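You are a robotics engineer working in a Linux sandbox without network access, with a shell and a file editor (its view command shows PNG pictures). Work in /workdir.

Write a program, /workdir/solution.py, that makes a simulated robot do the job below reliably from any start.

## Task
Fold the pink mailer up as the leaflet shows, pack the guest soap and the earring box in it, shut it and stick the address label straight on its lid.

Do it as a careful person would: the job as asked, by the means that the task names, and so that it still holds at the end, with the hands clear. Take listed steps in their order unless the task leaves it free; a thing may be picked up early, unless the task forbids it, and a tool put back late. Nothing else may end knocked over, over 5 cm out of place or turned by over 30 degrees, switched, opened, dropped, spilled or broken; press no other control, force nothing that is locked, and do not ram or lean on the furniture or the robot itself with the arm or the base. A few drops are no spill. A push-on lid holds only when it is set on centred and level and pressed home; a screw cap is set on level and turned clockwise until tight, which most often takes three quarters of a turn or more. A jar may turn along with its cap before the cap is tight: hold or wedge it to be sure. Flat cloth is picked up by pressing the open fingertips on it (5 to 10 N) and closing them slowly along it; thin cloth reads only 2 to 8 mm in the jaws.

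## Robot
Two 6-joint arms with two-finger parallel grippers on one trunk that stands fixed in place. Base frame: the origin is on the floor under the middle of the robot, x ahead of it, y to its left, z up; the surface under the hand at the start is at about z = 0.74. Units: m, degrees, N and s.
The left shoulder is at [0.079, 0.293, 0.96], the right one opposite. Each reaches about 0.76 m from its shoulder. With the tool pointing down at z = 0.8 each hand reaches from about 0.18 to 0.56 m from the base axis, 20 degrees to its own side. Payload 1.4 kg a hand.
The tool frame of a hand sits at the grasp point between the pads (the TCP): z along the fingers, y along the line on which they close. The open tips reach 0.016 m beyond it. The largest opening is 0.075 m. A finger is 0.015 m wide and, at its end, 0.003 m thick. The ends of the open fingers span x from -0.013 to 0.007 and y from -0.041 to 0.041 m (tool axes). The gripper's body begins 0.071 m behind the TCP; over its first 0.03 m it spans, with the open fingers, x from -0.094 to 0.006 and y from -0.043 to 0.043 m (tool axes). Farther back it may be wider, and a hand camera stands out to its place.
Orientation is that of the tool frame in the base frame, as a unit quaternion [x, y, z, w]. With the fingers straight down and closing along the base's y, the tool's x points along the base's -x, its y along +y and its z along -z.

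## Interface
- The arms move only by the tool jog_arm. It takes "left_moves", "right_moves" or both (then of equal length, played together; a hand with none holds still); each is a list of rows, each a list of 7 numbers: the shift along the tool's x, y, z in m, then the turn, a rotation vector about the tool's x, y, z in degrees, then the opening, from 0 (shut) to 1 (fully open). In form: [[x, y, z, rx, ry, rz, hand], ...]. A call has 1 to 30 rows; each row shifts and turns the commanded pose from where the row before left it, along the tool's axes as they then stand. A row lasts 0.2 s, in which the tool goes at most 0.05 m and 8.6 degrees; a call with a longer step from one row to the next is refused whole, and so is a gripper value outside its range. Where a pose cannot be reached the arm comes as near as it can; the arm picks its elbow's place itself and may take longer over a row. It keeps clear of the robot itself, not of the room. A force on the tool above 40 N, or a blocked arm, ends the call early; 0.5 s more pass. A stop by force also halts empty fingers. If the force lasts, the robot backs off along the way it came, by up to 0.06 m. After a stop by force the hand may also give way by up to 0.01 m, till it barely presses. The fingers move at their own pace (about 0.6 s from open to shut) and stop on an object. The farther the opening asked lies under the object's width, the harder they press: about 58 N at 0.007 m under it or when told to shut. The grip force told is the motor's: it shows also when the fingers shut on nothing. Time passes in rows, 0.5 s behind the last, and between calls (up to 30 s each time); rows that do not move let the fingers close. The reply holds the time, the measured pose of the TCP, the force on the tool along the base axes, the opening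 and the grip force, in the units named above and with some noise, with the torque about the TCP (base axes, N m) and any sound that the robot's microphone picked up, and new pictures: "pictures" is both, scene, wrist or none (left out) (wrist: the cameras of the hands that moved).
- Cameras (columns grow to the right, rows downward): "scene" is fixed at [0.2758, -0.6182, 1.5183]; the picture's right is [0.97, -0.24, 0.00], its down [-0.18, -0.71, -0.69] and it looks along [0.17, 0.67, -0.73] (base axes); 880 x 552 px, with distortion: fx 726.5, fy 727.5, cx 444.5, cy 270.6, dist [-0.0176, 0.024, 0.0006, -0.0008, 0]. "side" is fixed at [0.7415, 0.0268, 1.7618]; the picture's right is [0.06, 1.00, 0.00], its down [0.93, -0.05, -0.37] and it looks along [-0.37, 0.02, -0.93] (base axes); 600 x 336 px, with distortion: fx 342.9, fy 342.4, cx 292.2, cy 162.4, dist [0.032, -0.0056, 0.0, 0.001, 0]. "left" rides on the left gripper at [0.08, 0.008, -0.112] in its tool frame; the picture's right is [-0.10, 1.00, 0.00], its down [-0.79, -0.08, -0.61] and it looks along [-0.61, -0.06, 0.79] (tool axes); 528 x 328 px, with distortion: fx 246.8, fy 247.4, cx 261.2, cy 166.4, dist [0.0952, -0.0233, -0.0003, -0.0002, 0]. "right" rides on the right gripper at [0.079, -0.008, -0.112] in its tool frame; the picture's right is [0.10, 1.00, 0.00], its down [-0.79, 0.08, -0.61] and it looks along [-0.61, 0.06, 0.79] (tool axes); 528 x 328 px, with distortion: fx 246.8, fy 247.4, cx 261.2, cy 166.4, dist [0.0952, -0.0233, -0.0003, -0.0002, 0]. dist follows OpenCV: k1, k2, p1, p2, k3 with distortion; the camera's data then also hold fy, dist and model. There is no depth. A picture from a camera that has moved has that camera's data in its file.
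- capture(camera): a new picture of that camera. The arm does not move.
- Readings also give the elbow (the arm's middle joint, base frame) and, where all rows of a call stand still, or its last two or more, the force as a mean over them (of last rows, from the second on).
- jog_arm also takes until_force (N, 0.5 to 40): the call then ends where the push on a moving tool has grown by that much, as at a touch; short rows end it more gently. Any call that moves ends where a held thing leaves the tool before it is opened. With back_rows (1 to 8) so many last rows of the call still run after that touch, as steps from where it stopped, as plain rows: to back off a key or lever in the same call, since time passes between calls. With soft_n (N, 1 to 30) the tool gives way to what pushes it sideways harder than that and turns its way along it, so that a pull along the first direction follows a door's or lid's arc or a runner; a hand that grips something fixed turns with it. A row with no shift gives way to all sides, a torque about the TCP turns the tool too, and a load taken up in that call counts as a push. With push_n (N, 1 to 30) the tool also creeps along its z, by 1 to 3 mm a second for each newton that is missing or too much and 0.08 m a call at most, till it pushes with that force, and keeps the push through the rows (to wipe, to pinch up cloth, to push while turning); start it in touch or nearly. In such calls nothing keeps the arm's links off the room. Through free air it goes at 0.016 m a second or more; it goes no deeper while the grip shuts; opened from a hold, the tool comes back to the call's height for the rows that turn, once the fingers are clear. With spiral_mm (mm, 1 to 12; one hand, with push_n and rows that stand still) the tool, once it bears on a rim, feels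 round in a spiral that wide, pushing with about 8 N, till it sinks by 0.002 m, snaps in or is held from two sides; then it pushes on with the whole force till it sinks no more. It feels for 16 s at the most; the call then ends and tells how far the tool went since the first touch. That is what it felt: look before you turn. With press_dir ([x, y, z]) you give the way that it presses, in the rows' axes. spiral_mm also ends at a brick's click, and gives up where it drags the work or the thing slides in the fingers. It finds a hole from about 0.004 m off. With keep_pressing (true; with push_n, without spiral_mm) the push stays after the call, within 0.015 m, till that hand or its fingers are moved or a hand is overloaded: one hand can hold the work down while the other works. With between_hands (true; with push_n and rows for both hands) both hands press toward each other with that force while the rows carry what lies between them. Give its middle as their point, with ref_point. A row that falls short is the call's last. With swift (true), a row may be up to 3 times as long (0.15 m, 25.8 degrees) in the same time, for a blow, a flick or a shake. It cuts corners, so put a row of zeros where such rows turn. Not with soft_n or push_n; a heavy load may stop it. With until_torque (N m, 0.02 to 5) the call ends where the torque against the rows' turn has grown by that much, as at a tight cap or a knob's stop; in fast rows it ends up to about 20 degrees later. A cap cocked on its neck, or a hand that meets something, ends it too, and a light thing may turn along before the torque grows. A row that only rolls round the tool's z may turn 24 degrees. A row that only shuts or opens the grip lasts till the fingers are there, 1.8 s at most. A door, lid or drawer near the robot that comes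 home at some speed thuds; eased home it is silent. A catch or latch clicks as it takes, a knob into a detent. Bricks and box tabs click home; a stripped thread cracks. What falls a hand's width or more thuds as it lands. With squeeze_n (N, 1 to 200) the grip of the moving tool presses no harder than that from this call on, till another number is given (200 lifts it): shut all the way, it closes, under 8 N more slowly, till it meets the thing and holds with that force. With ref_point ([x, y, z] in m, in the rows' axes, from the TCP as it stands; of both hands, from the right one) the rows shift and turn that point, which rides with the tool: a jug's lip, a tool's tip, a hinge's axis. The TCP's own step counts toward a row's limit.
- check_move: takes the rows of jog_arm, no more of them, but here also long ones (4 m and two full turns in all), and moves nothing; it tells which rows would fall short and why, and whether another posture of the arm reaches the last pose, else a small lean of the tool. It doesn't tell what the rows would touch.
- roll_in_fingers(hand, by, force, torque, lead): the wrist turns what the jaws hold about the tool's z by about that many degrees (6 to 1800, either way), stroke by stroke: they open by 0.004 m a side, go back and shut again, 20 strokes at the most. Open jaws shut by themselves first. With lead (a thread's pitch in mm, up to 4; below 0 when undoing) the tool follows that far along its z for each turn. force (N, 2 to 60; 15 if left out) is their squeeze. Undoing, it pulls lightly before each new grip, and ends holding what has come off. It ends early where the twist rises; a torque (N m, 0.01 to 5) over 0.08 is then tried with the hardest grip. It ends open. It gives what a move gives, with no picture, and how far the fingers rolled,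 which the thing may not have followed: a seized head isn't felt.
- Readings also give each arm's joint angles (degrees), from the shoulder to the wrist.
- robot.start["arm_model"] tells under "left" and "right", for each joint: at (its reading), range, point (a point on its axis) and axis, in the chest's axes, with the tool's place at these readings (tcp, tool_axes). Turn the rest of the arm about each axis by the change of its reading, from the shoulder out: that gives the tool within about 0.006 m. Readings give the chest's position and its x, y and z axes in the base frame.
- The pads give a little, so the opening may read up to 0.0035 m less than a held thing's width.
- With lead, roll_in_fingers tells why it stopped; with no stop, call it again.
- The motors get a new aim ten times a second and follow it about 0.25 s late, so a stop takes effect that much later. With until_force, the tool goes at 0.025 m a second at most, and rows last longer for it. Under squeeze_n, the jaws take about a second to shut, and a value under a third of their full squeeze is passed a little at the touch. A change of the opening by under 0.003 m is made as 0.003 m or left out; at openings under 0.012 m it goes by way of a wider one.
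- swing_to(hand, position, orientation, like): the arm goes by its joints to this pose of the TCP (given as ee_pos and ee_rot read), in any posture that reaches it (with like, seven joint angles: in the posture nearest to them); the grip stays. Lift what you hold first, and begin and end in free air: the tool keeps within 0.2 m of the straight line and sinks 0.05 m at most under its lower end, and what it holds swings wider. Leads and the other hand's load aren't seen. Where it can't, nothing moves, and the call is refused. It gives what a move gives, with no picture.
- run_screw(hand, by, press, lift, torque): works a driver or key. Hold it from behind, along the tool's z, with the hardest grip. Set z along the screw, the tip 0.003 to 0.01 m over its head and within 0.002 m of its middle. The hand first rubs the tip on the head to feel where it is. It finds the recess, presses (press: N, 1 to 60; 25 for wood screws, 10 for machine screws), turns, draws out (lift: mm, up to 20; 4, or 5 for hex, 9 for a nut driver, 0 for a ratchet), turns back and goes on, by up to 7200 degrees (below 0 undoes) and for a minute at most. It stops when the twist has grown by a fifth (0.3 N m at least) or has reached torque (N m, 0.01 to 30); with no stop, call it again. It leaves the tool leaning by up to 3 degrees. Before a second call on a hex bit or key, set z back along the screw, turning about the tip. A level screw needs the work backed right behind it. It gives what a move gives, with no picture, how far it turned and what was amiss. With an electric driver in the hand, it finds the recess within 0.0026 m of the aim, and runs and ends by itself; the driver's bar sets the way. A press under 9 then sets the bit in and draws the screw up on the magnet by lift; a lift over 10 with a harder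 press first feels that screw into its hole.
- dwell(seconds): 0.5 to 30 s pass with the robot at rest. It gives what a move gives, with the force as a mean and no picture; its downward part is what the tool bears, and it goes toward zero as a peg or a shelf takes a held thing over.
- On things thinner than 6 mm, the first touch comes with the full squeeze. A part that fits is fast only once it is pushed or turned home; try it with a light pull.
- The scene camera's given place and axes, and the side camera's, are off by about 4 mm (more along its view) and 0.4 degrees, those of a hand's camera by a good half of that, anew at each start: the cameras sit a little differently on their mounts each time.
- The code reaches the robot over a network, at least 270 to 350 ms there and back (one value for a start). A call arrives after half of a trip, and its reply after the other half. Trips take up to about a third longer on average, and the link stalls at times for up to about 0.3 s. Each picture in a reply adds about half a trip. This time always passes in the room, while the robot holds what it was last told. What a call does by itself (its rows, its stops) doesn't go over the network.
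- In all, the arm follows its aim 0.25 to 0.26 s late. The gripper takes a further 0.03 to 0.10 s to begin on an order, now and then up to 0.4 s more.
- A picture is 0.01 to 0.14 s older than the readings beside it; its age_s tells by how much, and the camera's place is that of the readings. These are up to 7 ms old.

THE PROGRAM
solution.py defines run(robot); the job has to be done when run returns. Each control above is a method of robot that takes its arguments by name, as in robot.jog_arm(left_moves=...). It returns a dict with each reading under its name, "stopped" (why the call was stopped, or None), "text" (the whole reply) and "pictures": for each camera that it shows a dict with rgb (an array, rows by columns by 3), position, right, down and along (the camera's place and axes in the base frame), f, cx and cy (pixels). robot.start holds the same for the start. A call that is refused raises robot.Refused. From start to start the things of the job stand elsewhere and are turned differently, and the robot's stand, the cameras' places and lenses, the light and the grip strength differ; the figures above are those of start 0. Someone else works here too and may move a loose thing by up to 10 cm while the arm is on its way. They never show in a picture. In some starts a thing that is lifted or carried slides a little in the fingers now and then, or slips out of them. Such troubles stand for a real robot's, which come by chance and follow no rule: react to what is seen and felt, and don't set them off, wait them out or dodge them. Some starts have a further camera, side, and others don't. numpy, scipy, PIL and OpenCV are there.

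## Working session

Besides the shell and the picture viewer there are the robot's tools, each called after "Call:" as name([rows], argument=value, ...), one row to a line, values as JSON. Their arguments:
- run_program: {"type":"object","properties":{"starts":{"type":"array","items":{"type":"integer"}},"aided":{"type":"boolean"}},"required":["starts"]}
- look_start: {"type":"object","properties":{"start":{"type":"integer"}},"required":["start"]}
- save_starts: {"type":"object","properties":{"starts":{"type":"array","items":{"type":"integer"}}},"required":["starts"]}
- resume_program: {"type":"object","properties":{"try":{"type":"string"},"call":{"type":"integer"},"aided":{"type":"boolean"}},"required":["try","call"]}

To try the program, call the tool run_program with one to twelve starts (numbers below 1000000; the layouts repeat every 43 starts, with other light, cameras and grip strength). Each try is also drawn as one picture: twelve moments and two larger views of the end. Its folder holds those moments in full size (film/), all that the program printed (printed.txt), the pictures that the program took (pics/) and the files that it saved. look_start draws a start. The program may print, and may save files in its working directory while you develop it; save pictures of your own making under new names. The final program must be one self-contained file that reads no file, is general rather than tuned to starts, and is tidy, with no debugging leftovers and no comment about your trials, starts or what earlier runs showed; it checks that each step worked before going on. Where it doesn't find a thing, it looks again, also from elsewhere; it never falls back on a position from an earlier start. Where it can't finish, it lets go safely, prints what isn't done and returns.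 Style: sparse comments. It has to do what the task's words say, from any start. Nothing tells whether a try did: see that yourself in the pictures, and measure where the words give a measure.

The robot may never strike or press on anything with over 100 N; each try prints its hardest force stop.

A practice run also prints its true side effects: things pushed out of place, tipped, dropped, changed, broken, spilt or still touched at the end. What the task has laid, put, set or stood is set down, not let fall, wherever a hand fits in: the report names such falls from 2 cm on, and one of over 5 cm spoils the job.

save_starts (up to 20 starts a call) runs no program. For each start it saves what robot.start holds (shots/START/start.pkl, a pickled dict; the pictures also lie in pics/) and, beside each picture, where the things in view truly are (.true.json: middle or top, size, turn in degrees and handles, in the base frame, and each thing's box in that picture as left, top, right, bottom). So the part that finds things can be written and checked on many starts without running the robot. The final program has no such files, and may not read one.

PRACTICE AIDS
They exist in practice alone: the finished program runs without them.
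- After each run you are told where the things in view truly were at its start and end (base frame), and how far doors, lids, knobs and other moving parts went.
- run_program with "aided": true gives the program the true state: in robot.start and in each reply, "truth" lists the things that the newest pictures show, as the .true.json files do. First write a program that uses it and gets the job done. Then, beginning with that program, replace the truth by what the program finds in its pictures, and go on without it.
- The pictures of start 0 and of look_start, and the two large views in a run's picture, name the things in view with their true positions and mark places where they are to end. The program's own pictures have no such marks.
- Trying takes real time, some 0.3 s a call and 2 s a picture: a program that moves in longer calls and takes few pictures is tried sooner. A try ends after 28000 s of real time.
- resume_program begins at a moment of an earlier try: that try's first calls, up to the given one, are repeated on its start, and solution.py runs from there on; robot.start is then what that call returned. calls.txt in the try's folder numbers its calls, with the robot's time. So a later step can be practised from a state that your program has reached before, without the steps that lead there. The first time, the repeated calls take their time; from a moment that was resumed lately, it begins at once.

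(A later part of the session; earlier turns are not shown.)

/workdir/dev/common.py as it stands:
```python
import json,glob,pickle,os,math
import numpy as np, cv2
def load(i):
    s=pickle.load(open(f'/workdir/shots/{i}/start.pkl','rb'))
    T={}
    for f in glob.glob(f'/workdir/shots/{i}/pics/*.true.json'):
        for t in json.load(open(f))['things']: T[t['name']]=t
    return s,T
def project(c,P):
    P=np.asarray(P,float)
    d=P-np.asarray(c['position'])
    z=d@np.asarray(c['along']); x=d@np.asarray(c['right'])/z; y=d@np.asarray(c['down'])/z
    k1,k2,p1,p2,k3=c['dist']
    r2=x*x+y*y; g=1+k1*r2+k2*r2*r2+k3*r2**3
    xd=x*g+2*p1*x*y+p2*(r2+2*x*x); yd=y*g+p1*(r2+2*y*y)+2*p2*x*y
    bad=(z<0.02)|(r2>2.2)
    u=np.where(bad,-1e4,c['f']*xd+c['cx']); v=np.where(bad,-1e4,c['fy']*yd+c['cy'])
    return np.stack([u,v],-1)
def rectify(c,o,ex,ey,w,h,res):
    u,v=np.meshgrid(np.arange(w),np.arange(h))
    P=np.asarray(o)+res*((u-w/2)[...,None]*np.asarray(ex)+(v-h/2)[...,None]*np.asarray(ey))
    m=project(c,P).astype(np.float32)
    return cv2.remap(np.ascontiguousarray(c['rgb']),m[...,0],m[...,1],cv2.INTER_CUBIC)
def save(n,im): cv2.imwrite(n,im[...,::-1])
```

```bash
cd /workdir; sed -n 860,1229p dev/job.py
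```

```text
            return self.shift_back(name)
        self.run(self.away("right"))
        if not any(self.grips(name, [PACK_LEAN])):
            self.park(name, [self.M])
        taken, _ = self.take(name, [PACK_LEAN])
        try:
            self.lay_in(name, taken.R)
        except (Blocked, Unreachable):
            if self.holds(name):
                self.put(name, taken.arrive((0, 4, 36), 85), 0)
            raise

    def lay_in(self, name, R):
        place = pose(PACKING[name])
        stroke = Stroke(self, "left", R, frame=self.M @ place).arrive((-195 - place[0, 3], 0, 38), 36)
        self.check_hold(name, self.run(stroke.by(Z * 44, step=22), pictures="wrist"))
        self.locate()
        stroke.frame = self.M @ place
        self.check_hold(name, self.run(stroke.to((0, -10, 82), step=35).to((0, 4, 76)).wait(1)))
        stroke.frame = stroke.frame @ pose(np.clip(stroke.p - stroke.reached(), -4, 4) * (1, 1, 0))
        self.put(name, stroke, CARD)
        self.run(stroke.to((0, -6, 80), step=20).by(vec(0, -45, 25), step=26), squeeze_n=200)

    def inside(self, name):
        """Where a thing lies in the mailer, or None."""
        score, P = find_block([self.look(hand) for hand in HANDS], name, (*SIZES[name][:2], 0), CARD + 18, self.M[:2, 3], 90)
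        place = (inv(self.M) @ P)[:2, 3]
        if score > 0.35 and (abs(place) < (70, 36)).all():
            self.things[name] = turned_like(P, self.M, name)
            return tuple(place)

    def packed(self, name):
        """Whether a thing is in the mailer and leaves room for the tuck flap behind the front wall."""
        place = self.inside(name)
        return bool(place) and place[1] - SIZES[name][1] / 2 > -43

    def shift_back(self, name):
        P = self.things[name]
        stroke = Stroke(self, "left", upright(Y, PACK_LEAN), gap=SIZES[name][0] + 14, frame=P).arrive((0, -6, 85), 110)
        self.run(stroke.to((0, 4, 60)).to((0, 4, CARD + 7)).wait(1), self.away("right"))
        stroke.gap = 0
        self.run(stroke.wait(4), squeeze_n=13)
        stroke.by(8 * Z).frame = self.M @ pose(((inv(self.M) @ P)[0, 3], PACKING[name][1], 0))
        self.put(name, stroke, CARD)
        self.run(stroke.to((0, -6, 80), step=20).by(vec(0, -45, 25), step=26), squeeze_n=200)

    def intrusion(self, P):
        """How deep points lie in the feeder or the leaflet."""
        F, L = at(inv(self.feeder), P), at(inv(self.leaflet), P)
        feeder = np.minimum(60 - abs(F[..., 0]), 68 - abs(F[..., 1] - 41))
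        return np.maximum(feeder, np.minimum(200 - abs(L[..., 0]), L[..., 1]))

    def place_for(self, zone, least, turn):
        """The place within both arms' reach, near the middle, at which the zone stays clear."""
        places = [flat_pose(x, y, turn - 90) for x in range(int(max(least, min(self.edge + 85, 420))), 441, 5) for y in range(-40, 131, 10) if x + 0.8 * y < 505]
        remote = lambda x, y: np.hypot(x - 402, y - 10) / 7 + 0.6 * max(0, 388 - x)
        return min(places, key=lambda M: remote(*M[:2, 3]) + max(0, self.intrusion(at(M, zone)).max() + 12))

    def way_to(self, goal, cell=20, notch=7.5):
        """Poses of the flat blank from here to the goal, on which it brushes against as little as possible."""
        steps = np.arange(-8, 10), np.arange(-17, 15), np.arange(0, 360, notch)
        x, y, yaw = goal[0, 3] + cell * steps[0], goal[1, 3] + cell * steps[1], yaw_of(goal) + steps[2]
        turned = np.array([OUTLINE[::5, 0] @ rot(Z * a).T for a in yaw])
        toll = np.full((len(x), len(y), len(yaw)), 1e6)
        for i, j in itertools.product(range(1, len(x) - 1), range(1, len(y) - 1)):
            P = turned + (x[i], y[j], TABLE)
            depth = np.maximum(self.intrusion(P), 80 - P[..., 0]).max(1)
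            remote = max(0, np.hypot(x[i] - 60, abs(y[j]) + 212) - 575) + max(0, min(goal[0, 3], self.M[0, 3]) - 20 - x[i])
            remote += 2 * max(0, min(self.edge + 115, goal[0, 3]) - x[i])
            toll[i, j] = np.maximum(depth + 20, 0) ** 2 / 300 + remote / 15
        length = np.linalg.norm(np.indices((3, 3, 3)) - 1, axis=0)
        cost = np.full(toll.shape, 1e9)
        cost[8, 17, 0] = 0
        for _ in range(60):
            cost = np.minimum(cost, grey_erosion(cost, structure=-length, mode="wrap") + toll)
        node = (np.clip(abs(x - self.M[0, 3]).argmin(), 1, len(x) - 2), np.clip(abs(y - self.M[1, 3]).argmin(), 1, len(y) - 2),
                int(np.round((yaw_of(self.M) - yaw_of(goal)) / notch)))
        track = [node]
        while cost[node[0], node[1], node[2] % len(yaw)] > 0:
            near = cost[node[0] - 1:node[0] + 2, node[1] - 1:node[1] + 2].take(node[2] + np.arange(-1, 2), 2, mode="wrap") + length
            near[1, 1, 1] = np.inf
            node = tuple(np.add(node, np.unravel_index(near.argmin(), near.shape)) - 1)
            track.append(node)
        track = np.array([(x[i], y[j], yaw_of(goal) + k * notch) for i, j, k in track])
        track[0] = *self.M[:2, 3], track[0, 2] + wrap(yaw_of(self.M) - track[0, 2])
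        for _ in range(3):
            track[1:-1] = (track[:-2] + track[1:-1] + track[2:]) / 3
        return [flat_pose(*node) for node in track]

    def slide(self, way, pads, presses, lean):
        """Two fingertips press on the mailer at the pads and take it through the places in way."""
        start, strokes = self.M, []
        for hand, p, press in zip(HANDS, pads, presses):
            R = start[:3, :3].T @ self.slide_axes(hand, [at(M, p) for M in (start, *way)], lean)
            strokes.append(Stroke(self, hand, R, frame=start).arrive(p - 14 * unit(press), 90 + p[2] / 2))
            strokes[-1].to(p + 1.5 * unit(press), force=0.7 * press, step=6).wait(1)
        self.run(*strokes)
        for first in range(0, len(way), 5):
            part = way[first:first + 5]
            for stroke, p, press in zip(strokes, pads, presses):
                if press[2]:
                    stroke.touched(CARD)
                for T in inv(start) @ np.array(part):
                    lead = (1.5 - 0.3 * press[2]) * unit((at(T, p) - stroke.p) * (1, 1, 0) + 1e-6)
                    stroke.to(at(T, p), force=lead + T[:3, :3] @ press, step=15)
            self.M = part[-1]
            self.watch(*(stroke.wait(1) for stroke in strokes))
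            if self.astray(part[-1], 30, 12):
                break
        for stroke, press in zip(strokes, presses):
            stroke.stay()
            stroke.to(force=press * Z, rows=2).to(rows=2).by(-14 * unit(T[:3, :3] @ press), step=14)
        self.run(*strokes)

    def slide_axes(self, hand, tips, lean):
        far = max(tips, key=lambda t: np.linalg.norm((t - self.arms[hand].points[0])[:2]))
        return self.eased(hand, placed(np.eye(4), far + Z * 30, upright(SIDE[hand] * Y, lean)))[:3, :3]

    def leg(self, way, pads):
        """How many places of the way the hands can follow with their fingertips on these pads."""
        for count, M in enumerate([self.M, *way]):
            left, right = tips = at(M, pads)
            spans = [np.linalg.norm((tip - self.arms[hand].points[0])[:2]) for hand, tip in zip(HANDS, tips)]
            if left[1] - right[1] < 165 or tips[:, 0].min() < max(self.edge + 22, 270) or max(spans) > 590 \
                    or min(spans) < 295 or abs(yaw_of(inv(self.M) @ M)) > 65:
                return count - 1
        return len(way)

    def bring_blank(self):
        way = self.way_to(self.work)
        for name in self.things:
            if self.in_the_way(self.things[name], way[1:] + [self.work]):
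                self.park(name, way)
                self.clear()
        way = way[1:] or [self.work]
        pairs = [np.array(pair) for pair in itertools.permutations(PADS, 2) if np.linalg.norm(pair[0] - pair[1]) > 270]
        pads = max(pairs, key=lambda pads: self.leg(way, pads) + np.ptp(at(self.M, pads)[:, 1]) / 800 + np.linalg.norm(pads[0] - pads[1]) / 800)
        if self.leg(way, pads) < 1:
            raise Unreachable("the blank is out of reach")
        self.slide(way[:self.leg(way, pads)], pads, [-10 * Z] * 2, 12)

    def bring_box(self, goal):
        turn, shift = np.clip(wrap(yaw_of(goal) - yaw_of(self.M)), -60, 60), goal[:3, 3] - self.M[:3, 3]
        count = int(max(abs(turn) / 5, np.linalg.norm(shift) / 12, 2))
        self.slide([pose(self.M[:3, 3] + s * shift, rot(Z * s * turn) @ self.M[:3, :3])
                    for s in np.arange(1, count + 1) / count], [vec(s * 97, 0, 48) for s in (-1, 1)], [4 * X, -4 * X], 28)

    def survey(self):
        """Looks over the table for its edge, the leaflet, the things and the label."""
        views = []
        for x, lean in ((295, 0), (380, 27)):
            paths = {h: self.cross(h, self.eased(h, placed(flat_pose(x, -s * 280, -90), (0, 0, 240), upright(Y, lean))), TABLE + 140)
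                     for h, s in SIDE.items()}
            self.play(paths, dict.fromkeys(HANDS, 0), rest=1, pictures="both")
            views += [self.look(h) for h in HANDS]
        grid = table_grid((760, 0), 330, 6, 0)
        seen = sum(evidence(view, "paper", grid) * (evidence(view, "card", grid) < 0) for view in views)
        _, M = match(np.clip(seen, -1, 1) * (grid[..., 0] > 540), grid, [rectangle(200, 40)], range(-105, -74, 3), 30)
        self.leaflet = M @ pose(-40 * Y)
        views += [self.look("scene"), View(self.robot.start["pictures"]["scene"], self.tints.get("scene", CARD_TINT))]
        self.edge = table_edge(views) + 12
        self.things = {name: self.seek(name, views) for name in PACKING}
        self.feeder = self.seek("label", views)

    def seek(self, name, views, guess=None):
        """Finds a thing or the label on its side of the table, and looks again from elsewhere till it is sure."""
        hand, base, yaws = ("right", FEEDER, range(-130, -49, 8)) if name == "label" else ("left", 0, range(0, 180, 10))
        s, best = -SIDE[hand], (0.45, None)
        find = lambda views: find_block(views, name, SIZES[name], base, (450, s * 290), 250, yaws)
        if views:
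            score, guess = find(views)
            if score > 0.72:
                return guess
        above = np.clip(guess[0, 3] - 25, 280, 560), np.clip(s * guess[1, 3], 150, 450)
        for x, y in (above, (400, 330), (300, 350), (520, 250), (430, 430), (380, 170)):
            y = max(y, (s * self.M[1, 3] + 225) * (self.angles["back"] > 60))
            T = self.eased(hand, placed(flat_pose(x, s * y, -90), (0, 0, 200), upright(Y, 8)))
            self.play({hand: self.rise(hand, TABLE + 130)}, {hand: self.gap[hand]})
            self.play({hand: self.swing(hand, T)}, {hand: 0}, rest=2, pictures="wrist")
            best = max(best, find([self.look(hand)]), key=lambda found: found[0])
            if best[0] > 0.58:
                break
        if best[1] is None:
            raise Trouble(f"the {name} is not to be found")
        return best[1]

    def until(self, done, step, *args, creases=(), tries=3):
        """Repeats a step, which may bend these creases, till it is seen to have worked."""
        why = "it did not take"
        for _ in range(tries):
            if done():
                return
            try:
                step(*args)
            except Trouble as trouble:
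                why = self.note(trouble)
            self.clear(*creases)
        if not done():
            raise Trouble(f"{step.__name__.replace('_', ' ')} failed: {why}")

    def crease(self, name, angle, step, *args, also=(), tries=4):
        self.until(lambda: self.angles[name] > angle, step, *args, creases=[name, *also], tries=tries)

    def keep_near(self, goal, shift, turn, step, *args):
        """Brings the mailer back if it has strayed; the work goes on even where that does not quite succeed."""
        for _ in range(3):
            if self.astray(goal, shift, turn):
                try:
                    step(*args)
                except Trouble as trouble:
                    self.note(trouble)
                self.clear()

    def prepare(self):
        for tries_left in (2, 1, 0):
            self.find_blank()
            if self.calibrate():
                break
            if not tries_left:
                raise Trouble("the blank is not to be seen")
            self.run(*(self.away(hand) for hand in HANDS))
        self.survey()
        self.clear()

    def arrange(self):
        self.work = self.place_for(*CREASING)
        ready = lambda: not self.astray(self.work, 28, 10) and not any(self.in_the_way(P, [self.work]) for P in self.things.values())
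        self.until(ready, self.bring_blank, tries=10)

    def make_creases(self):
        for hand in HANDS[::-1]:
            self.crease(hand + " back ear", 70, self.fold_back_ear, hand)
            self.keep_near(self.work, 35, 12, self.square)
        self.until(lambda: self.angles["base"] + self.angles["back"] > 9, self.crease_back, "right", creases=["base", "back"])
        self.crease("front", 74, self.fold_front, "left", also=["left front ear", "right front ear"])
        self.keep_near(self.work, 25, 7, self.square)
        for hand in HANDS:
            self.crease(hand + " front ear", 68, self.fold_front_ear, hand)
        self.keep_near(self.work, 25, 7, self.square)
        for hand in HANDS:
            self.crease(hand + " wall", 15, self.crease_side, hand)

    def make_walls(self):
        self.until(self.walled, self.build_walls, creases=side_creases(*HANDS) + ["lid"])
        self.loose = {"lid"}
        self.angles.update({name: 90 for name in NAMES if name in ("front", "back") or "ear" in name}, base=0)
        self.angles.update(zip(side_creases(*HANDS), (90, 81, 99) * 2))
        self.work = self.place_for(*CLOSING)

    def keep_box(self):
        self.keep_near(self.work, 22, 7, self.bring_box, self.work)

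    def fill(self):
        self.keep_box()
        for name in PACKING:
            self.until(lambda: self.packed(name), self.pack, name, tries=4)
            del self.things[name]

    def shut(self):
        self.keep_box()
        self.crease("tuck", 48, self.fold_tuck, also=["lid", "left wing", "right wing"])
        self.keep_box()
        self.until(lambda: min(self.angles[name] for name in LID_FLAPS[1:]) > 78, self.fold_wings, creases=["lid", *LID_FLAPS])
        self.keep_box()
        self.loose = {"lid", "tuck"}
        self.until(lambda: self.tucked() and self.lid_angle() > 86.5, self.close_lid, creases=["lid", "tuck"], tries=4)

    def label_plan(self):
        """Tool axes that reach the label's free edge, and a place for the mailer where they reach its lid."""
        grips = itertools.product((15, 22, 30, 38, 46, 54), range(-60, 61, 15), (1, -1))
        places = list(itertools.product((410, 450, 490), (0, -45, 45), range(-75, 76, 15), (23, 31)))
        places.sort(key=lambda p: p[0] + abs(p[1]) + 2 * abs(p[2] + 5) + 20 * p[3])
        places[:0] = [(*self.M[:2, 3], yaw_of(self.M) + 90, slope) for slope in (23, 31)]
        for pitch, turn, side in sorted(grips, key=lambda g: g[0] + 0.4 * abs(g[1])):
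            grip = lambda pitch: rot(-X * pitch) @ rot(Z * turn) @ facing(Y, side * X)
            if not self.reaches("right", *(placed(self.feeder, p, grip(pitch)) for p in label_way(grip(pitch), FEEDER)), room=8):
                continue
            for x, y, yaw, slope in places:
                M = flat_pose(x, y, yaw - 90)
                poses = [placed(M @ LABEL_PLACE, p, grip(slope)) for p in label_way(grip(slope), LID)]
                if self.intrusion(at(M, BOX_RIM)).max() < -25 and self.reaches("right", *poses, room=20) \
                        and self.label_pin(M @ LABEL_PLACE, poses)[0] > 36:
                    return grip(pitch), grip(slope), M
        raise Unreachable("the label is out of reach")

    def label_pin(self, F, others):
        """The room, place and axes with which the left hand best holds the label down beside the right one."""
        best = (-np.inf, None, None)
        for x, heading, lean in itertools.product((-28, 0, 28), (-65, -35), (30, 40)):
            p, R = vec(x, 22, LID), F[:3, :3].T @ facing(leaning((-Y, lean), (X, -5)), rot(Z * heading) @ X)
            poses = [placed(F, p + z * Z, R) for z in (0, 45)]
            if self.reaches("left", *poses):
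                room = min(self.apart(P, T) for P in poses for T in others[:2])
                best = max(best, (room, p, R), key=lambda b: b[0])
                if best[0] > 44:
                    break
        return best

    def away(self, hand):
        T = inv(self.M) @ self.eased(hand, placed(flat_pose(350, -SIDE[hand] * 340, -90), Z * 170, upright(unit((-SIDE[hand], 0.6, 0)), 15)))
        return Stroke(self, hand, T[:3, :3], gap=OPEN).arrive(at(T, TIP), 130)

    def take_label(self, R):
        """Pinches a corner of the label and lifts it off the feeder."""
        high = self.feeder[:3, :3].T @ self.eased("right", placed(self.feeder, (0, -10, 140), upright(Y, 10)))[:3, :3]
        self.run(Stroke(self, "right", high, frame=self.feeder).arrive((0, -10, 140), 130).wait(1), self.away("left"), pictures="wrist")
        score, P = find_block([self.look("right")], "label", SIZES["label"], FEEDER, self.feeder[:2, 3], 100, yaw_of(self.feeder) + np.arange(-30, 31, 6))
        moved = score < 0.6 or np.linalg.norm((inv(self.feeder) @ P)[:2, 3]) > 30
        self.feeder = P if score > 0.6 else self.seek("label", [], self.feeder)
        if moved:
            raise Trouble("the label is not where it was")
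        p, before, _, above = label_way(R, FEEDER)
        stroke = Stroke(self, "right", R, gap=24, frame=self.feeder).arrive(before, 140)
        self.run(stroke.wait(1))
        self.run(stroke.to(p, step=8))
        self.run(stroke.to(p + 0.6 * (p - stroke.reached())).wait(1))
        stroke.gap = 0
        self.run(stroke.wait(4), squeeze_n=200)
        self.run(stroke.by(28 * Z).wait(1))
        self.run(stroke.to(above + 10 * Z))

    def lay_label(self, R):
        p, back, clear, above = label_way(R, LID)
        stroke = Stroke(self, "right", R, frame=self.M @ LABEL_PLACE).arrive(above + 10 * Z, 150)
        self.run(stroke)
        self.watch(self.aside("left"), stroke.wait(1))
        stroke.frame = F = self.M @ LABEL_PLACE
        self.run(stroke.to(p + 22 * Z).wait(1))
        self.run(stroke.to(p + 7 * Z, step=5).wait(1))
        _, spot, axes = self.label_pin(F, [placed(F, q, R) for q in (p, back, clear)])
        pin = Stroke(self, "left", axes, frame=F).arrive(spot + 40 * Z, 120)
        self.run(pin)
        self.run(pin.to(spot + 8 * Z).to(spot, force=-7 * Z, rows=3).wait(1))
        self.run(stroke.to(gap=9).by(3 * Z).wait(1))
        self.run(stroke.to(back + 10 * Z, step=6))
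        self.run(pin.to(rows=1).by(Z * 25, step=13))
        self.run(self.away("left"))
        self.run(stroke.to(clear, step=20))

    def smooth_label(self):
        self.run(self.away("right"))
        dabs = [at(LABEL_PLACE, (x, y, LID)) for x, y in ((-30, 22), (0, 22), (30, 22), (30, 0), (30, -22), (0, -22), (-30, -22), (-30, 0), (0, 0))]
        far = max(at(self.M, dabs), key=lambda p: np.linalg.norm(p - self.arms["left"].points[0]))
        R = self.M[:3, :3].T @ self.eased("left", placed(np.eye(4), far + (8, 0, 40), upright(unit((1, -1, 0)), 10)))[:3, :3]
        pin = Stroke(self, "left", R).arrive(dabs[0] + 12 * Z, 110)
        for p in dabs:
            p = p + Z * (51.5 - p[1]) * max(0, cos(self.lid_angle()))
            pin.to(p + 13 * Z, step=30).to(p, force=-7 * Z, rows=2).wait(1).to(p + 13 * Z, rows=2)
        self.run(pin.by(40 * Z, step=20))

    def label_fit(self):
        """The label's place and turn on the lid, measured from where it belongs, or None."""
        score, P = find_block([self.look(hand) for hand in HANDS], "label", SIZES["label"], LID + 0.5, self.M[:2, 3], 70)
        if score > 0.5:
            return tuple(offset(inv(self.M @ LABEL_PLACE) @ turned_like(P, self.M, "label"))[[0, 1, 5]])

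    def apply_label(self):
        take, lay, M = self.label_plan()
        self.keep_near(M, 20, 7, self.bring_box, M)
        self.take_label(take)
        self.lay_label(lay)
        self.laid = True
        self.clear("lid")
        self.smooth_label()

    def label(self):
        self.until(lambda: self.laid and self.label_fit(), self.apply_label, creases=["lid"])
        x, y, turn = self.label_fit()
        if np.hypot(x, y) > 12 or abs(turn) > 5:
            raise Trouble(f"the label is {np.hypot(x, y):.0f} mm off and turned by {turn:.0f} degrees")
```

```bash
cd /workdir; cat dev/first.py dev/harness.py dev/show.py
```

```text
"dev top level: dry runs, and hybrid runs in which vision is logged against the truth"
import job,warnings; warnings.simplefilter("ignore")
from job import *
from harness import *
fake=lambda j:isinstance(j.robot.rb,Fake)
TRUE={'label':'address label'}
def true_state(t,A):
    c=1000*np.array(t['centre']); A=dict(A)
    rock=t['tilt'] if t['tilt']>2 and c[2]>743.5 else 0; A['base']=rock
    if 'back' in A: A['back']-=rock
    return flat_pose(c[0],c[1],t['yaw'])@pose((0,-51.5*(1-cos(rock)),0)),A
class Dev:
    SWEEP=125; DWELL=2; bias=np.eye(4); HELP=True; presses=0
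    def note(j,e):
        j.robot.say('TROUBLE',str(e)[:110],[f'{x.name}:{x.lineno}' for x in traceback.extract_tb(e.__traceback__)][1:5]); return e
    def truth(j,n):
        n=TRUE.get(n,n); t=j.robot.O.get(n) or common.load(startno()%43)[1][n]
        return j.bias@flat_pose(1000*t['centre'][0],1000*t['centre'][1],t['yaw'])@pose(R=rot(Z*90*(n=='guest soap')))
    def calibrate(j):
        ok=super().calibrate()
        if fake(j): return True
        t=j.robot.fresh.get('pink mailer')
        if t: j.bias=j.M@inv(true_state(t,{})[0]); j.robot.say('   calibrated',ok,'bias',offset(inv(true_state(t,{})[0])@j.M)[[0,1,2,5]],*[j.arms[h].error for h in HANDS])
        return ok
    def locate(j,*unsure,free=False):
        if fake(j): j.loose|=set(unsure); return
        before=dict(j.angles); t0=time.process_time(); err=None
        try: super().locate(*unsure,free=free)
        except Trouble as e: err=e
        p=j.robot; t=p.fresh.get('pink mailer'); out=f"   see{'F' if free else ''} {j.share:.2f} {time.process_time()-t0:.1f}s"
        A=truth_of({'truth':p.fresh.values()})[1]
        if t:
            M,A=true_state(t,A); M=j.bias@M; d=offset(inv(M)@j.M)[[0,1,5]]; out+=f' {np.round(d).astype(int)}'
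            if j.HELP and (np.hypot(*d[:2])>9 or abs(d[2])>5): j.M=M; out+=' HELPED'; err=None
        else: A.pop('back',0)
        for n,a in A.items():
            e=j.angles[n]-a
            if abs(e)>(4 if n in('back','lid','front') else 8):
                out+=f" {short(n) if n!='base' else 'R'}:{j.angles[n]:.0f}/{a:.0f}"
                if j.HELP and abs(e)>20 and (n in unsure or free and n in j.loose) and n!='base' and 'top' not in n and 'inner' not in n: j.angles[n]=a; out+='HELPED'
        p.say(out); p.sights.append(dict(n=p.n,before=before,unsure=unsure,free=free,M=j.M,angles=dict(j.angles)))
        if err: raise err
    def seek(j,name,views,guess=None):
        if fake(j): return j.truth(name)
        return super().seek(name,views,guess)
    def inside(j,name):
        d=(inv(j.M)@(j.things[name] if fake(j) else j.truth(name)))[:2,3]; true=tuple(d) if (abs(d)<(70,36)).all() else None
        if fake(j): return true
        r=super().inside(name)
        if j.HELP and (bool(r)!=bool(true) or r and np.linalg.norm(d-r)>9): j.robot.say('   inside HELPED',r,true); j.things[name]=turned_like(j.truth(name),j.M,name); return true
        return r
    def label_fit(j):
        if fake(j): return (0,0,0)
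        r=super().label_fit(); j.robot.say('   label fit',r and np.array(r),'true',offset(inv(j.M@LABEL_PLACE)@turned_like(j.truth('label'),j.M,'label'))[[0,1,5]]); return r
    def fold_tuck(j):
        j.SWEEP=(110,125)[startno()%2]; j.robot.say('   SWEEP',j.SWEEP)
        try: super().fold_tuck()
        finally: j.SWEEP=125
    def press_lid(j,*a):
        j.DWELL=(2,20,30,30)[min(j.presses,3)]; j.presses+=1; super().press_lid(*a)
def spy(j):
    old=job.find_block
    def find(views,kind,size,base,centre,half,*a):
        if fake(j): return 0.9,(j.feeder if kind=='label' else j.things[kind])
        s,P=old(views,kind,size,base,centre,half,*a); T=j.truth(kind)
        j.robot.say(f'   find {kind.split()[-1]} {s:.2f}',np.round(offset(inv(T)@turned_like(P,T,kind))[[0,1,5]]).astype(int)); return s,P
    job.find_block=find
def faked(cls):
    "in dry runs the ops are taken to work"
    cls.sight=lambda *a,**k:True; cls.balance=lambda *a:0; cls.look=lambda j,h:View(j.robot.start['pictures']['scene'])
    cls.check_hold=lambda *a:0; cls.chase=lambda *a:0
    Stroke.rebase=lambda s,t=0:s; Stroke.stay=lambda s:0; Stroke.touched=lambda s,h:0; Stroke.reached=lambda s:s.p
    def wide(n,w):
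        old=getattr(cls,n)
        def g(j,*a):
            j.width=lambda h:w(*a)
            try: return old(j,*a)
            finally: j.__dict__.pop('width',None)
        g.__name__=n; setattr(cls,n,g)
    wide('put',lambda n,*a:SIZES[n][0]); wide('fold_wing',lambda *a:6); wide('shut_lid',lambda *a:30)
    oh=cls.haul
    def haul(j,g,*S):
        keep=[(s.p,s.R) for s in S]; oh(j,g,*S)
        for s,k in zip(S,keep): s.p,s.R=k
    cls.haul=haul
    ol=cls.lock_side
    def lock(j,st): ol(j,st); j.locked.add(st.hand)
    cls.lock_side=lock
    of=cls.fold_front
    def ff(j,h): of(j,h); j.angles.update(base=15,back=0)
    ff.__name__='fold_front'; cls.fold_front=ff
STAGES=['prepare','arrange','make_creases','make_walls','fill','shut','label']
def script(j,frm=0,to=7):
    if fake(j) and not hasattr(type(j),'isfaked'): faked(type(j)); type(j).isfaked=1
    spy(j)
    for n in STAGES[frm:to]:
        j.robot.force=n in getattr(j,'FORCE',())
        try: getattr(j,n)()
        except Trouble as e:
            j.note(e); j.robot.say('## FAILED',n)
            if not (n=='shut' and j.lid_angle()>72): return j.clear()
        j.robot.say('##','labelled' if n=='label' else n,f"{j.reply['clock']:.0f}s",j.M[:2,3],round(yaw_of(j.M)),*([j.edge,j.leaflet[:2,3]] if n=='prepare' else [j.work[:2,3]] if n=='arrange' else []))
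"dev only: logging proxy, offline stand-in, clearance model"
import sys,os,time,pickle,glob,traceback; sys.path.insert(0,'/workdir/dev')
from core import *
import common
np.set_printoptions(suppress=True,precision=1,linewidth=220)
AB={'front wall':'front','back wall':'back','lid':'lid','tuck flap':'tuck'}
for h in HANDS:
    for a,b in (('front ear','front ear'),('back ear','back ear'),('lid wing','wing'),('outer wall','wall'),('wall top','top'),('inner wall','inner')): AB[f'{h} {a}']=f'{h} {b}'
short=lambda n:(''.join(w[0] for w in n.split()).upper()+('g' if 'wing' in n else '')) if ' ' in n else n[0].upper()
def startno():
    m=re.search(r'start(\d+)',os.getcwd()); return int(m.group(1)) if m else 20
def truth_of(r):
    A={};M=None;O={}
    for t in r.get('truth') or []:
        n=t['name']
        if n=='pink mailer': M=t
        elif n.startswith('pink mailer ') and 'now' in t: A[AB.get(n[12:],n[12:])]=t['now']
        else: O[n]=t
    return M,A,O
def capsules(arm,q,gap):
    T,P,ax=arm.chain(q); C=[]; g=gap/2
    t=lambda *p:at(T,p)
    for s in (1,-1):
        C+=[('tip',t(-1,s*(g+2),12),t(-8,s*(g+4),-12),4),('finger',t(-8,s*(g+5),-15),t(-15,s*(g+10),-62),13),('finger',t(-18,s*(g+4),-15),t(-62,s*(g+8),-66),10)]
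        C+=[('body',t(-16,s*24,-93),t(-72,s*24,-93),24)]
    C+=[('cam',t(80,0,-112),t(88,0,-124),20),('stalk',t(0,0,-125),t(80,0,-122),8),('motor',t(-43,0,-115),P[5],33),('j5',P[5],P[4],36),('j4',P[4],P[3],38),('fore',P[3],P[2],36),('upper',P[2],P[1],40)]
    return C
def segd(a,b,c,d):
    s=np.linspace(0,1,12)[:,None]; P=a+(b-a)*s; e=d-c; u=np.clip((P-c)@e/(e@e+1e-9),0,1); return np.linalg.norm(P-c-u[:,None]*e,axis=1).min()
def clearance(arms,q,gap):
    L,R=[capsules(arms[h],q[h],gap[h]) for h in HANDS]
    A,B=[np.array([[c[1],c[2]] for c in C]) for C in (L,R)]; ra,rb=[np.array([c[3] for c in C]) for C in (L,R)]
    P=A[:,None,:1]+(A[:,None,1:]-A[:,None,:1])*np.linspace(0,1,12)[:,None]; c=B[None,:,:1]; e=B[None,:,1:]-c
    u=np.clip(((P-c)*e).sum(-1,keepdims=True)/((e*e).sum(-1,keepdims=True)+1e-9),0,1); D=np.linalg.norm(P-c-u*e,axis=-1).min(-1)-ra[:,None]-rb
    lk=np.array([c[0] in('j4','j5','fore','motor') for c in L]); D=D-10*(lk[:,None]&lk)
    i,k=np.unravel_index(D.argmin(),D.shape); best=(round(D[i,k]),L[i][0],R[k][0])
    for h in HANDS: best=min(best,(round(arms[h].room(q[h]))+25,h,'BASE'))
    return best
class Proxy:
    def __init__(s,robot,n0=0):
        s.rb=robot; s.start=robot.start; s.Refused=robot.Refused; s.n=n0; s.log=[]; s.f=open('log.txt','w'); s.job=None; s.t0=time.time(); s.M=None; s.A={}; s.O=truth_of(robot.start)[2]; s.seen={}; s.last=robot.start; s.states={}; s.fresh={}; s.force=False; s.sights=[]
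        s.log.append(dict(robot.start,n=n0,tag='start',M=None))
    def say(s,*a): print(*a,file=s.f,flush=True)
    def __getattr__(s,name):
        def call(**k):
            s.snap()
            strip=s.force and name=='jog_arm' and k.get('pictures')=='none'
            if strip: k['pictures']='wrist'
            r=getattr(s.rb,name)(**k); s.n+=1
            if name!='capture': s.fresh={}
            s.fresh.update({t['name']:t for t in r.get('truth') or []})
            s.note(name,r,k); r=dict(r); r['pictures']={} if strip else dict(r.get('pictures') or {}); return r
        return call
    def snap(s):
        j=s.job
        if j is not None:
            try: s.states[s.n]=pickle.dumps({k:v for k,v in j.__dict__.items() if k not in('robot','reply')})
            except Exception as e: pass
    def note(s,name,r,k):
        st=[f for f in traceback.extract_stack() if not f.filename.endswith('harness.py') and f.name not in('play','move','<module>','run','<lambda>','view','_run_code','_run_module_code','run_path','_run_module_as_main')]
        tag=f'{st[-1].name}:{st[-1].lineno}' if st else ''
        if 'left_ee_pos' in r: s.last=r
        M,A,O=truth_of(r); s.A.update(A); j=s.job; out=[f"{s.n} {s.last['clock']:.0f}s {tag}"]; Mj=getattr(j,'M',None)
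        if j is not None and Mj is not None and name!='capture':
            keep=j.reply; j.reply=s.last
            for h in HANDS:
                if h+'_moves' in k or name!='jog_arm':
                    out.append(f"{h[0]}{at(inv(Mj)@j.tool(h),TIP)} F{np.round(Mj[:3,:3].T@np.array(s.last[h+'_contact_force'])).astype(int)} w{j.width(h):.1f}")
            j.reply=keep
        if M is not None and Mj is not None:
            d=inv(Mj)@flat_pose(1000*M['centre'][0],1000*M['centre'][1],M['yaw']); out.append(f"M({d[0,3]:.0f},{d[1,3]:.0f},{yaw_of(d):.0f}"+(f",t{M['tilt']})" if M['tilt'] else ')'))
        s.O.update(O)
        for n,t in O.items():
            if n in('guest soap','earring box','address label','label feeder') and Mj is not None:
                d=inv(Mj)@getattr(j,'bias',np.eye(4))@pose(1000*np.array(t['centre']),rot(Z*t['yaw'])); w=f"{n.split()[-1]}({d[0,3]:.0f},{d[1,3]:.0f},{d[2,3]:.0f},{yaw_of(d):.0f},t{t['tilt']})"
                key=(tuple(np.round(t['centre'],3)),round(t['yaw']),t['tilt'])
                if s.seen.setdefault(n,key)!=key: out.append(w); s.seen[n]=key
        out.append(' '.join(f"{short(n)}={v:.0f}" for n,v in sorted(A.items())))
        if r.get('stopped'): out.append('STOP '+r['stopped'][11:75])
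        for key,v in r.items():
            if 'reach' in key or 'heard' in key or 'sound' in key or 'hits' in key or 'microphone' in key: out.append(f'!! {key[:22]}: {str(v)[:150]}')
        s.say(*out); s.log.append(dict({**s.last,'pictures':{}},**r,n=s.n,tag=tag,M=Mj,wall=time.time()-s.t0,kw=k,A=dict(s.A)))
    def close(s):
        s.snap(); s.say('wall',round(time.time()-s.t0)); pickle.dump(s.log,open('log.pkl','wb')); pickle.dump(s.states,open('states.pkl','wb')); pickle.dump(s.sights,open('sights.pkl','wb'))
def runjob(robot,cls,script,resume=None):
    p=Proxy(robot,resume[1] if resume else 0)
    if resume:
        j=cls.__new__(cls); j.__dict__.update(pickle.loads(pickle.load(open(f'/workdir/runs/{resume[0]}/states.pkl','rb'))[resume[1]])); j.robot=p; j.reply=robot.start
        if 'left_ee_pos' not in j.reply: j.reply=p.last=[e for e in pickle.load(open(f'/workdir/runs/{resume[0]}/log.pkl','rb')) if e['n']==resume[1]][0]
    else: j=cls(p)
    p.job=j
    if isinstance(robot,Fake): robot.proxy=p
    try: script(j)
    except Exception:
        p.say(traceback.format_exc()[-900:])
        if isinstance(robot,Fake): traceback.print_exc()
    p.close()
class Fake:
    "arms follow the rows exactly; reports reach and arm-arm clearance"
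    class Refused(Exception): pass
    worst=(999,); warn=24
    def __init__(s,start,resume=None):
        st,T=common.load(start%43); s.start=dict(st); s.pics=st['pictures']; rig=Rig(s); s.arms=rig.arms; s.T=dict(rig.aim); s.n=0
        if resume:
            s.start=dict([e for e in pickle.load(open(f'/workdir/runs/{resume[0]}/log.pkl','rb')) if e['n']==resume[1]][0]); s.n=resume[1]
            S=pickle.loads(pickle.load(open(f'/workdir/runs/{resume[0]}/states.pkl','rb'))[resume[1]]); s.T=dict(S['aim']); s.arms=S['arms']
        s.r={k:v for k,v in s.start.items() if k.startswith(HANDS) and 'reach' not in k}; s.r.update(clock=0,pictures={},stopped=None); s.trace=[]
    def jog_arm(s,**k):
        r=dict(s.r); s.n+=1; n=max(len(k.get(h+'_moves',[])) for h in HANDS); q={h:np.array(r[h+'_joint angles'])[Arm.JOINTS] for h in HANDS}; worst=(999,); assert 0<n<=30
        for i in range(n):
            for h in HANDS:
                if h+'_moves' not in k: continue
                row=np.array(k[h+'_moves'][i]); assert np.linalg.norm(row[:3])<=0.05 and (np.linalg.norm(row[3:6])<=8.6),row
                s.T[h]=s.T[h]@nudge(row[:6]*[1000,1000,1000,1,1,1]); r[h+'_width']=row[6]*0.075
                try: q[h]=s.arms[h].joints_for(s.T[h],q[h],-0.3) if not s.arms[h].error.any() else s.arms[h].solve(s.T[h],q[h])
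                except Unreachable: print('SHORT',s.n,i,h,q[h])
            gap={h:r[h+'_width']*1000 for h in HANDS}; worst=min(worst,clearance(s.arms,q,gap)+(i,)); s.trace.append((s.n,dict(q),gap))
        s.worst=min(s.worst,worst)
        if worst[0]<s.warn: print("call",getattr(getattr(s,"proxy",None),"n",s.n-1)+1,'clearance',worst)
        for h in HANDS: r[h+'_joint angles']=np.insert(q[h],2,0); r[h+'_ee_pos']=s.T[h][:3,3]/1000; r[h+'_ee_rot']=Rotation.from_matrix(s.T[h][:3,:3]).as_quat()
        r['clock']+=0.2*n+0.9; s.r=r; return r
    def capture(s,camera): return {'pictures':{camera:s.pics.get(camera,s.pics['scene'])}}
    def dwell(s,seconds): return s.r
    def swing_to(s,**k): return s.r
"show.py RUN [from-to | regex]: log lines with only the angles that changed"
import sys,glob,re
arg=sys.argv[2] if len(sys.argv)>2 else '0-9999'; rng=re.fullmatch(r'(\d+)-(\d+)',arg)
for d in sorted(glob.glob(f'/workdir/runs/{sys.argv[1]}*')):
    print('==',d.split('/')[-1]); last={}; cur={}; n=0; on=False
    for l in open(d+'/log.txt'):
        l=l.rstrip(); cur.update(re.findall(r' ([A-Za-z]{1,3})=(-?\d+)',l))
        if re.match(r'\d+ \d+s',l):
            n=int(l.split()[0]); ch={k:v for k,v in sorted(cur.items()) if abs(int(v)-int(last.get(k,0)))>1}
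            l=re.sub(r' [A-Za-z]{1,3}=-?\d+','',l); l=re.sub(r'(-?\d+\.\d?)(?=[ \]])',lambda m:str(round(float(m.group(1)))),l); l=re.sub(r' +\]',']',re.sub(r'\[ +','[',re.sub(' +',' ',l)))
            if 'retreat' in l: l=re.sub(r' [lr]\[-?(1[7-9]|20)\d -?\d+ [12]\d\d\] F\[[^\]]*\] w\d+','',l)
            l=l.replace('(right hand): the force on the tool passed its limit','R').replace('(left hand): the force on the tool passed its limit','L')+' '+' '.join(f'{k}={v}' for k,v in ch.items())
            on=int(rng[1])<=n<=int(rng[2]) if rng else bool(re.search(arg,l))
            if ' look:' in l and not ch: continue
            if on: print('\n'+l[:230],end=''); last.update(ch)
            elif rng: last.update(ch)
        elif l.startswith('  '):
            if on or not rng and re.search(arg,l): print(' |'+l[2:150],end='')
        elif on: print('\n'+l[:100],end='')
    print()
```

```bash
cd /workdir; sed -n 1,80p dev/core.py; grep -n "^class \|    def " dev/core.py | sed -n 1,200p | tr '\n' ';' | cut -c1-5000
```

```text
import itertools
import re

import cv2
import numpy as np
from scipy.ndimage import grey_erosion, map_coordinates
from scipy.spatial.transform import Rotation

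# Lengths are in mm and angles in degrees. The mailer's frame has its origin on the table under
# the middle of the base, X to the right and Y toward the lid.
HANDS = ("left", "right")
OTHER = {"left": "right", "right": "left"}
SIDE = {"left": -1, "right": 1}
TABLE = 740.0
X, Y, Z = np.eye(3)
OPEN = 75.0
CARD = 3.0
NEAR, FAR = 170, 760


class Trouble(Exception):
    pass


class Unreachable(Trouble):
    pass


class Blocked(Trouble):
    pass


def vec(*v):
    return np.array(v, float)


def unit(v):
    return np.asarray(v, float) / np.linalg.norm(v)


def sin(a):
    return np.sin(np.radians(a))


def cos(a):
    return np.cos(np.radians(a))


def wrap(a, period=360.0):
    return (a + period / 2) % period - period / 2


def rot(v):
    return cv2.Rodrigues(np.radians(np.asarray(v, float)))[0]


def rotvec(R):
    return np.degrees(cv2.Rodrigues(R)[0].ravel())


def pose(p=(0, 0, 0), R=None):
    T = np.eye(4)
    T[:3, 3] = p
    if R is not None:
        T[:3, :3] = R
    return T


def inv(T):
    return pose(-T[:3, :3].T @ T[:3, 3], T[:3, :3].T)


def at(T, P):
    return np.asarray(P, float) @ T[:3, :3].T + T[:3, 3]


def about(point, v):
    R = rot(v)
    return pose(point - R @ point, R)

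21:class Trouble(Exception):;25:class Unreachable(Trouble):;29:class Blocked(Trouble):;127:    def mirrored(half):;130:    def strip(a, b, ya, yb):;242:class View:;245:    def __init__(self, picture, tint=CARD_TINT):;259:    def colour(self, kind):;276:    def marks(self, kind):;280:    def pixels(self, P):;291:    def project(self, P):;294:    def sample(self, image, u):;297:    def from_above(self, image, grid):;301:    def edges(self, T, rim, reach, image, shown):;319:    def fit(self, T, rim, reaches, spread, fingers=False):;343:class Sight:;346:    def __init__(self, view, spread):;358:    def covered(self, frames):;361:    def edges(self, frames, reach):;399:class Tracker:;402:    def __init__(self, sights, M, angles, loose):;410:    def frames(self):;413:    def hinges(self, frames):;417:    def refine(self, reaches):;450:    def score(self, M, angles, edges=True):;459:    def search(self, starts):;464:    def rethink(self, name):;475:    def follow(self, unsure):;503:class Arm:;507:    def __init__(self, model, chest):;517:    def chain(self, q):;525:    def forward(self, q):;528:    def guess(self, T):;535:    def solve(self, T, near=None):;547:    def joints_for(self, T, near=None, margin=0.5):;554:    def room(self, q):;561:    def hull(self, q):;569:    def strain(self, q, force, tip, moment):;574:    def truly(self, q, reading):;578:class Calibration:;581:    def __init__(self, arms):;586:    def new_place(self, M, spread):;590:    def add_fingers(self, hand, view, reading):;597:    def add(self, hand, q, given, T, info):;603:    def solve(self):;690:    def overlap(P):;735:class Rig:;736:    def __init__(self, robot):;749:    def reading(self, hand):;753:    def joints(self, hand):;756:    def width(self, hand):;759:    def tool(self, hand):;762:    def command(self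, hand, T, force=(0, 0, 0), tip=TIP, moment=(0, 0, 0)):;770:    def reaches(self, hand, *poses, room=5):;782:    def balls(self, hand, T):;785:    def apart(self, left, right):;790:    def eased(self, hand, T, most=40):;800:    def play(self, paths, gaps=None, rest=0, pictures="none", **options):;837:    def settle(self):;849:    def line(self, hand, commands, step=35.0, turn=8.0, start=None):;858:    def route(self, hand, poses, step=35.0, turn=8.0, start=None):;861:    def move(self, hand, poses, gap=None, step=35.0, **options):;864:    def swing(self, hand, T, start=None):;882:    def rise(self, hand, height, step=30.0):;891:    def cross(self, hand, T, height, step=30.0, start=None):;897:    def view(self, camera):;903:    def balance(self, camera, M):;913:    def look(self, camera):;920:    def camera(self, hand, view):;
```

```bash
cd /workdir; sed -n '/^class Rig/,$p' dev/core.py
```

```text
class Rig:
    def __init__(self, robot):
        self.robot = robot
        self.reply = robot.start
        axes = Rotation.from_matrix(np.array(self.reply["chest axes"]).T).as_matrix()
        chest = pose(1000 * np.array(self.reply["chest position"]), axes)
        self.arms = {h: Arm(self.reply["arm_model"][h], chest) for h in HANDS}
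        self.aim = {h: self.reading(h) for h in HANDS}
        self.gap = {h: OPEN for h in HANDS}
        self.adrift = set()
        self.clicks = 0
        self.tints = {}
        self.floor = dict.fromkeys(HANDS, 0.0)

    def reading(self, hand):
        return pose(1000 * np.array(self.reply[hand + "_ee_pos"]),
                    Rotation.from_quat(self.reply[hand + "_ee_rot"]).as_matrix())

    def joints(self, hand):
        return np.array(self.reply[hand + "_joint angles"], float)[Arm.JOINTS]

    def width(self, hand):
        return 1000 * self.reply[hand + "_width"]

    def tool(self, hand):
        return self.arms[hand].truly(self.joints(hand), self.reading(hand))

    def command(self, hand, T, force=(0, 0, 0), tip=TIP, moment=(0, 0, 0)):
        arm = self.arms[hand]
        q = arm.joints_for(T, self.joints(hand))
        lead = arm.strain(q, force, tip, moment)
        while abs(lead).max() > 0.5 and arm.room(q + lead) < 3:
            lead *= 0.85
        return arm.forward(q + lead)

    def reaches(self, hand, *poses, room=5):
        arm = self.arms[hand]
        try:
            for T in poses:
                q = arm.joints_for(T, margin=3)
                arm.solve(pose(8 * unit(T[:3, 3] - arm.points[1])) @ T, q)
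                if arm.room(q) < room or q[2] > 148:
                    return False
        except Unreachable:
            return False
        return True

    def balls(self, hand, T):
        return self.arms[hand].hull(self.arms[hand].joints_for(T))

    def apart(self, left, right):
        """The clearance between the arms with their tools at these poses."""
        (a, ra), (b, rb) = self.balls("left", left), self.balls("right", right)
        return (np.linalg.norm(a[:, None] - b, axis=2) - ra[:, None] - rb).min()

    def eased(self, hand, T, most=40):
        """T, with the fingers leaning away from or toward the shoulder as far as is needed to reach it."""
        tip = at(T, TIP)
        outward = unit((tip - self.arms[hand].points[0]) * (1, 1, 0))
        for lean in sorted(range(-most, most + 1, 4), key=lambda a: abs(a - 1)):
            leant = about(tip, np.cross(outward, Z) * lean) @ T
            if self.reaches(hand, leant):
                return leant
        raise Unreachable("a place is out of reach")

    def play(self, paths, gaps=None, rest=0, pictures="none", **options):
        """Runs rows of commanded poses. Returns False if a held thing left the fingers on the way."""
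        gaps = gaps or {}
        paths = {h: list(paths.get(h) or [self.aim[h]]) for h in HANDS if h in paths or h in gaps}
        count = max(len(p) for p in [*paths.values(), *map(np.atleast_1d, gaps.values())]) + rest
        pad = lambda items: list(items) + [items[-1]] * (count - len(items))
        paths = {h: pad(p) for h, p in paths.items()}
        gaps = {h: pad(np.atleast_1d(gaps.get(h, self.gap[h]))) for h in paths}
        done, kept = 0, True
        while done < count:
            part, rows = {}, {}
            for h, path in paths.items():
                part[h] = [self.aim[h]]
                for T in path[done:done + 30]:
                    d = offset(inv(part[h][-1]) @ T)
                    share = min(1, 49 / (np.linalg.norm(d[:3]) + 1e-9), 8.5 / (np.linalg.norm(d[3:]) + 1e-9))
                    part[h].append(part[h][-1] @ nudge(share * d))
                steps = [offset(inv(a) @ b) / (1000, 1000, 1000, 1, 1, 1) for a, b in zip(part[h], part[h][1:])]
                rows[h + "_moves"] = [[*map(float, s), float(np.clip(g / OPEN, 0, 1))]
                                      for s, g in zip(steps, gaps[h][done:])]
            row = min(count - done, 30)
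            self.reply = self.robot.jog_arm(**rows, pictures=pictures if done + row == count else "none", **options)
            self.clicks += "click" in str(self.reply.get("heard", ""))
            why = self.reply["stopped"] or "".join(str(v) for k, v in self.reply.items() if "out of reach" in k)
            named = re.search(r"row (\d+)", why)
            row = min(row, int(named.group(1))) if named else row
            done += row
            for h in paths:
                self.gap[h] = gaps[h][done - 1]
                self.aim[h] = self.reading(h) if why else part[h][row]
            if why:
                self.adrift |= set(HANDS)
                kept = False
                if "left the tool" not in why:
                    raise Blocked(why)
        return kept

    def settle(self):
        """After a stop the commanded pose is known only roughly; a swing in free air sets it anew."""
        for hand in sorted(self.adrift):
            T = self.aim[hand]
            try:
                self.reply = self.robot.swing_to(
                    hand=hand, position=list(T[:3, 3] / 1000), like=list(self.reply[hand + "_joint angles"]),
                    orientation=list(Rotation.from_matrix(T[:3, :3]).as_quat()))
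            except self.robot.Refused:
                continue
            self.adrift.discard(hand)

    def line(self, hand, commands, step=35.0, turn=8.0, start=None):
        path, last = [], self.aim[hand] if start is None else start
        for T in commands:
            d = offset(inv(last) @ T)
            n = max(1, int(np.ceil(max(np.linalg.norm(d[:3]) / step, np.linalg.norm(d[3:]) / turn) - 1e-6)))
            path += [blend(last, T, (i + 1) / n) for i in range(n)]
            last = T
        return path

    def route(self, hand, poses, step=35.0, turn=8.0, start=None):
        return self.line(hand, [self.command(hand, T) for T in poses], step, turn, start)

    def move(self, hand, poses, gap=None, step=35.0, **options):
        return self.play({hand: self.route(hand, poses, step)}, None if gap is None else {hand: gap}, **options)

    def swing(self, hand, T, start=None):
        """Rows to T on which the tool goes straight and the wrist rolls the way that its range allows."""
        arm = self.arms[hand]
        start = self.aim[hand] if start is None else start
        a, b = arm.solve(start, self.joints(hand)), arm.joints_for(T)
        end = arm.forward(b)
        for n in range(1, 80):
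            d = offset(inv(start) @ end)
            if n < max(np.linalg.norm(d[:3]) / 45, np.linalg.norm(d[3:]) / 8.3):
                continue
            path = [start] + [arm.forward(a + (b - a) * (i + 1) / n) for i in range(n)]
            for i, P in enumerate(path[1:]):
                P[2, 3] = max(P[2, 3], start[2, 3] + (end[2, 3] - start[2, 3]) * (i + 1) / n - 3)
            steps = np.array([offset(inv(p) @ q) for p, q in zip(path, path[1:])])
            if np.linalg.norm(steps[:, :3], axis=1).max() < 48 and np.linalg.norm(steps[:, 3:], axis=1).max() < 8.5:
                return path[1:]
        raise Unreachable("no way to a pose")

    def rise(self, hand, height, step=30.0):
        lack = height - at(self.tool(hand), TIP)[2]
        if lack < 8:
            return []
        try:
            return self.route(hand, [self.eased(hand, pose(Z * lack) @ self.tool(hand))], step)
        except Unreachable:
            return self.line(hand, [pose(Z * lack) @ self.reading(hand)], step)

    def cross(self, hand, T, height, step=30.0, start=None):
        """Rows across at a clear height and down to T."""
        above = self.eased(hand, pose(Z * max(0, height - at(T, TIP)[2])) @ T)
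        path = self.swing(hand, above, start)
        return path if np.allclose(above, T) else path + self.route(hand, [T], step, start=path[-1])

    def view(self, camera):
        pictures = self.reply.setdefault("pictures", {})
        if camera not in pictures:
            pictures[camera] = self.robot.capture(camera=camera)["pictures"][camera]
        return View(pictures[camera], self.tints.get(camera, CARD_TINT))

    def balance(self, camera, M):
        """Learns a camera's tint from the blank at M and the table round it."""
        view, colours = self.look(camera), []
        for kind, beyond, shade in (("card", -15, 0), ("wood", 15, vec(-0.04, 0.08, -0.26))):
            u = view.project(at(M, OUTLINE[:, 0] + beyond * OUTLINE[:, 2]))
            u = u[(view.sample(view.colour(kind), u) > 0) & (view.sample(view.rgb[..., 0].astype(float), u) < 238)]
            colours += list(np.stack([view.sample(view.log[..., i], u) for i in range(3)], 1) - shade)
        if len(colours) > 30:
            self.tints[camera] = self.tints.get(camera, CARD_TINT) + np.median(colours - np.mean(colours, 1)[:, None], 0)

    def look(self, camera):
        """A picture with its camera's true place."""
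        view = self.view(camera)
        if camera in HANDS:
            view.T = self.camera(camera, view)
        return view

    def camera(self, hand, view):
        return self.arms[hand].truly(self.joints(hand), view.T) @ self.arms[hand].mount
```

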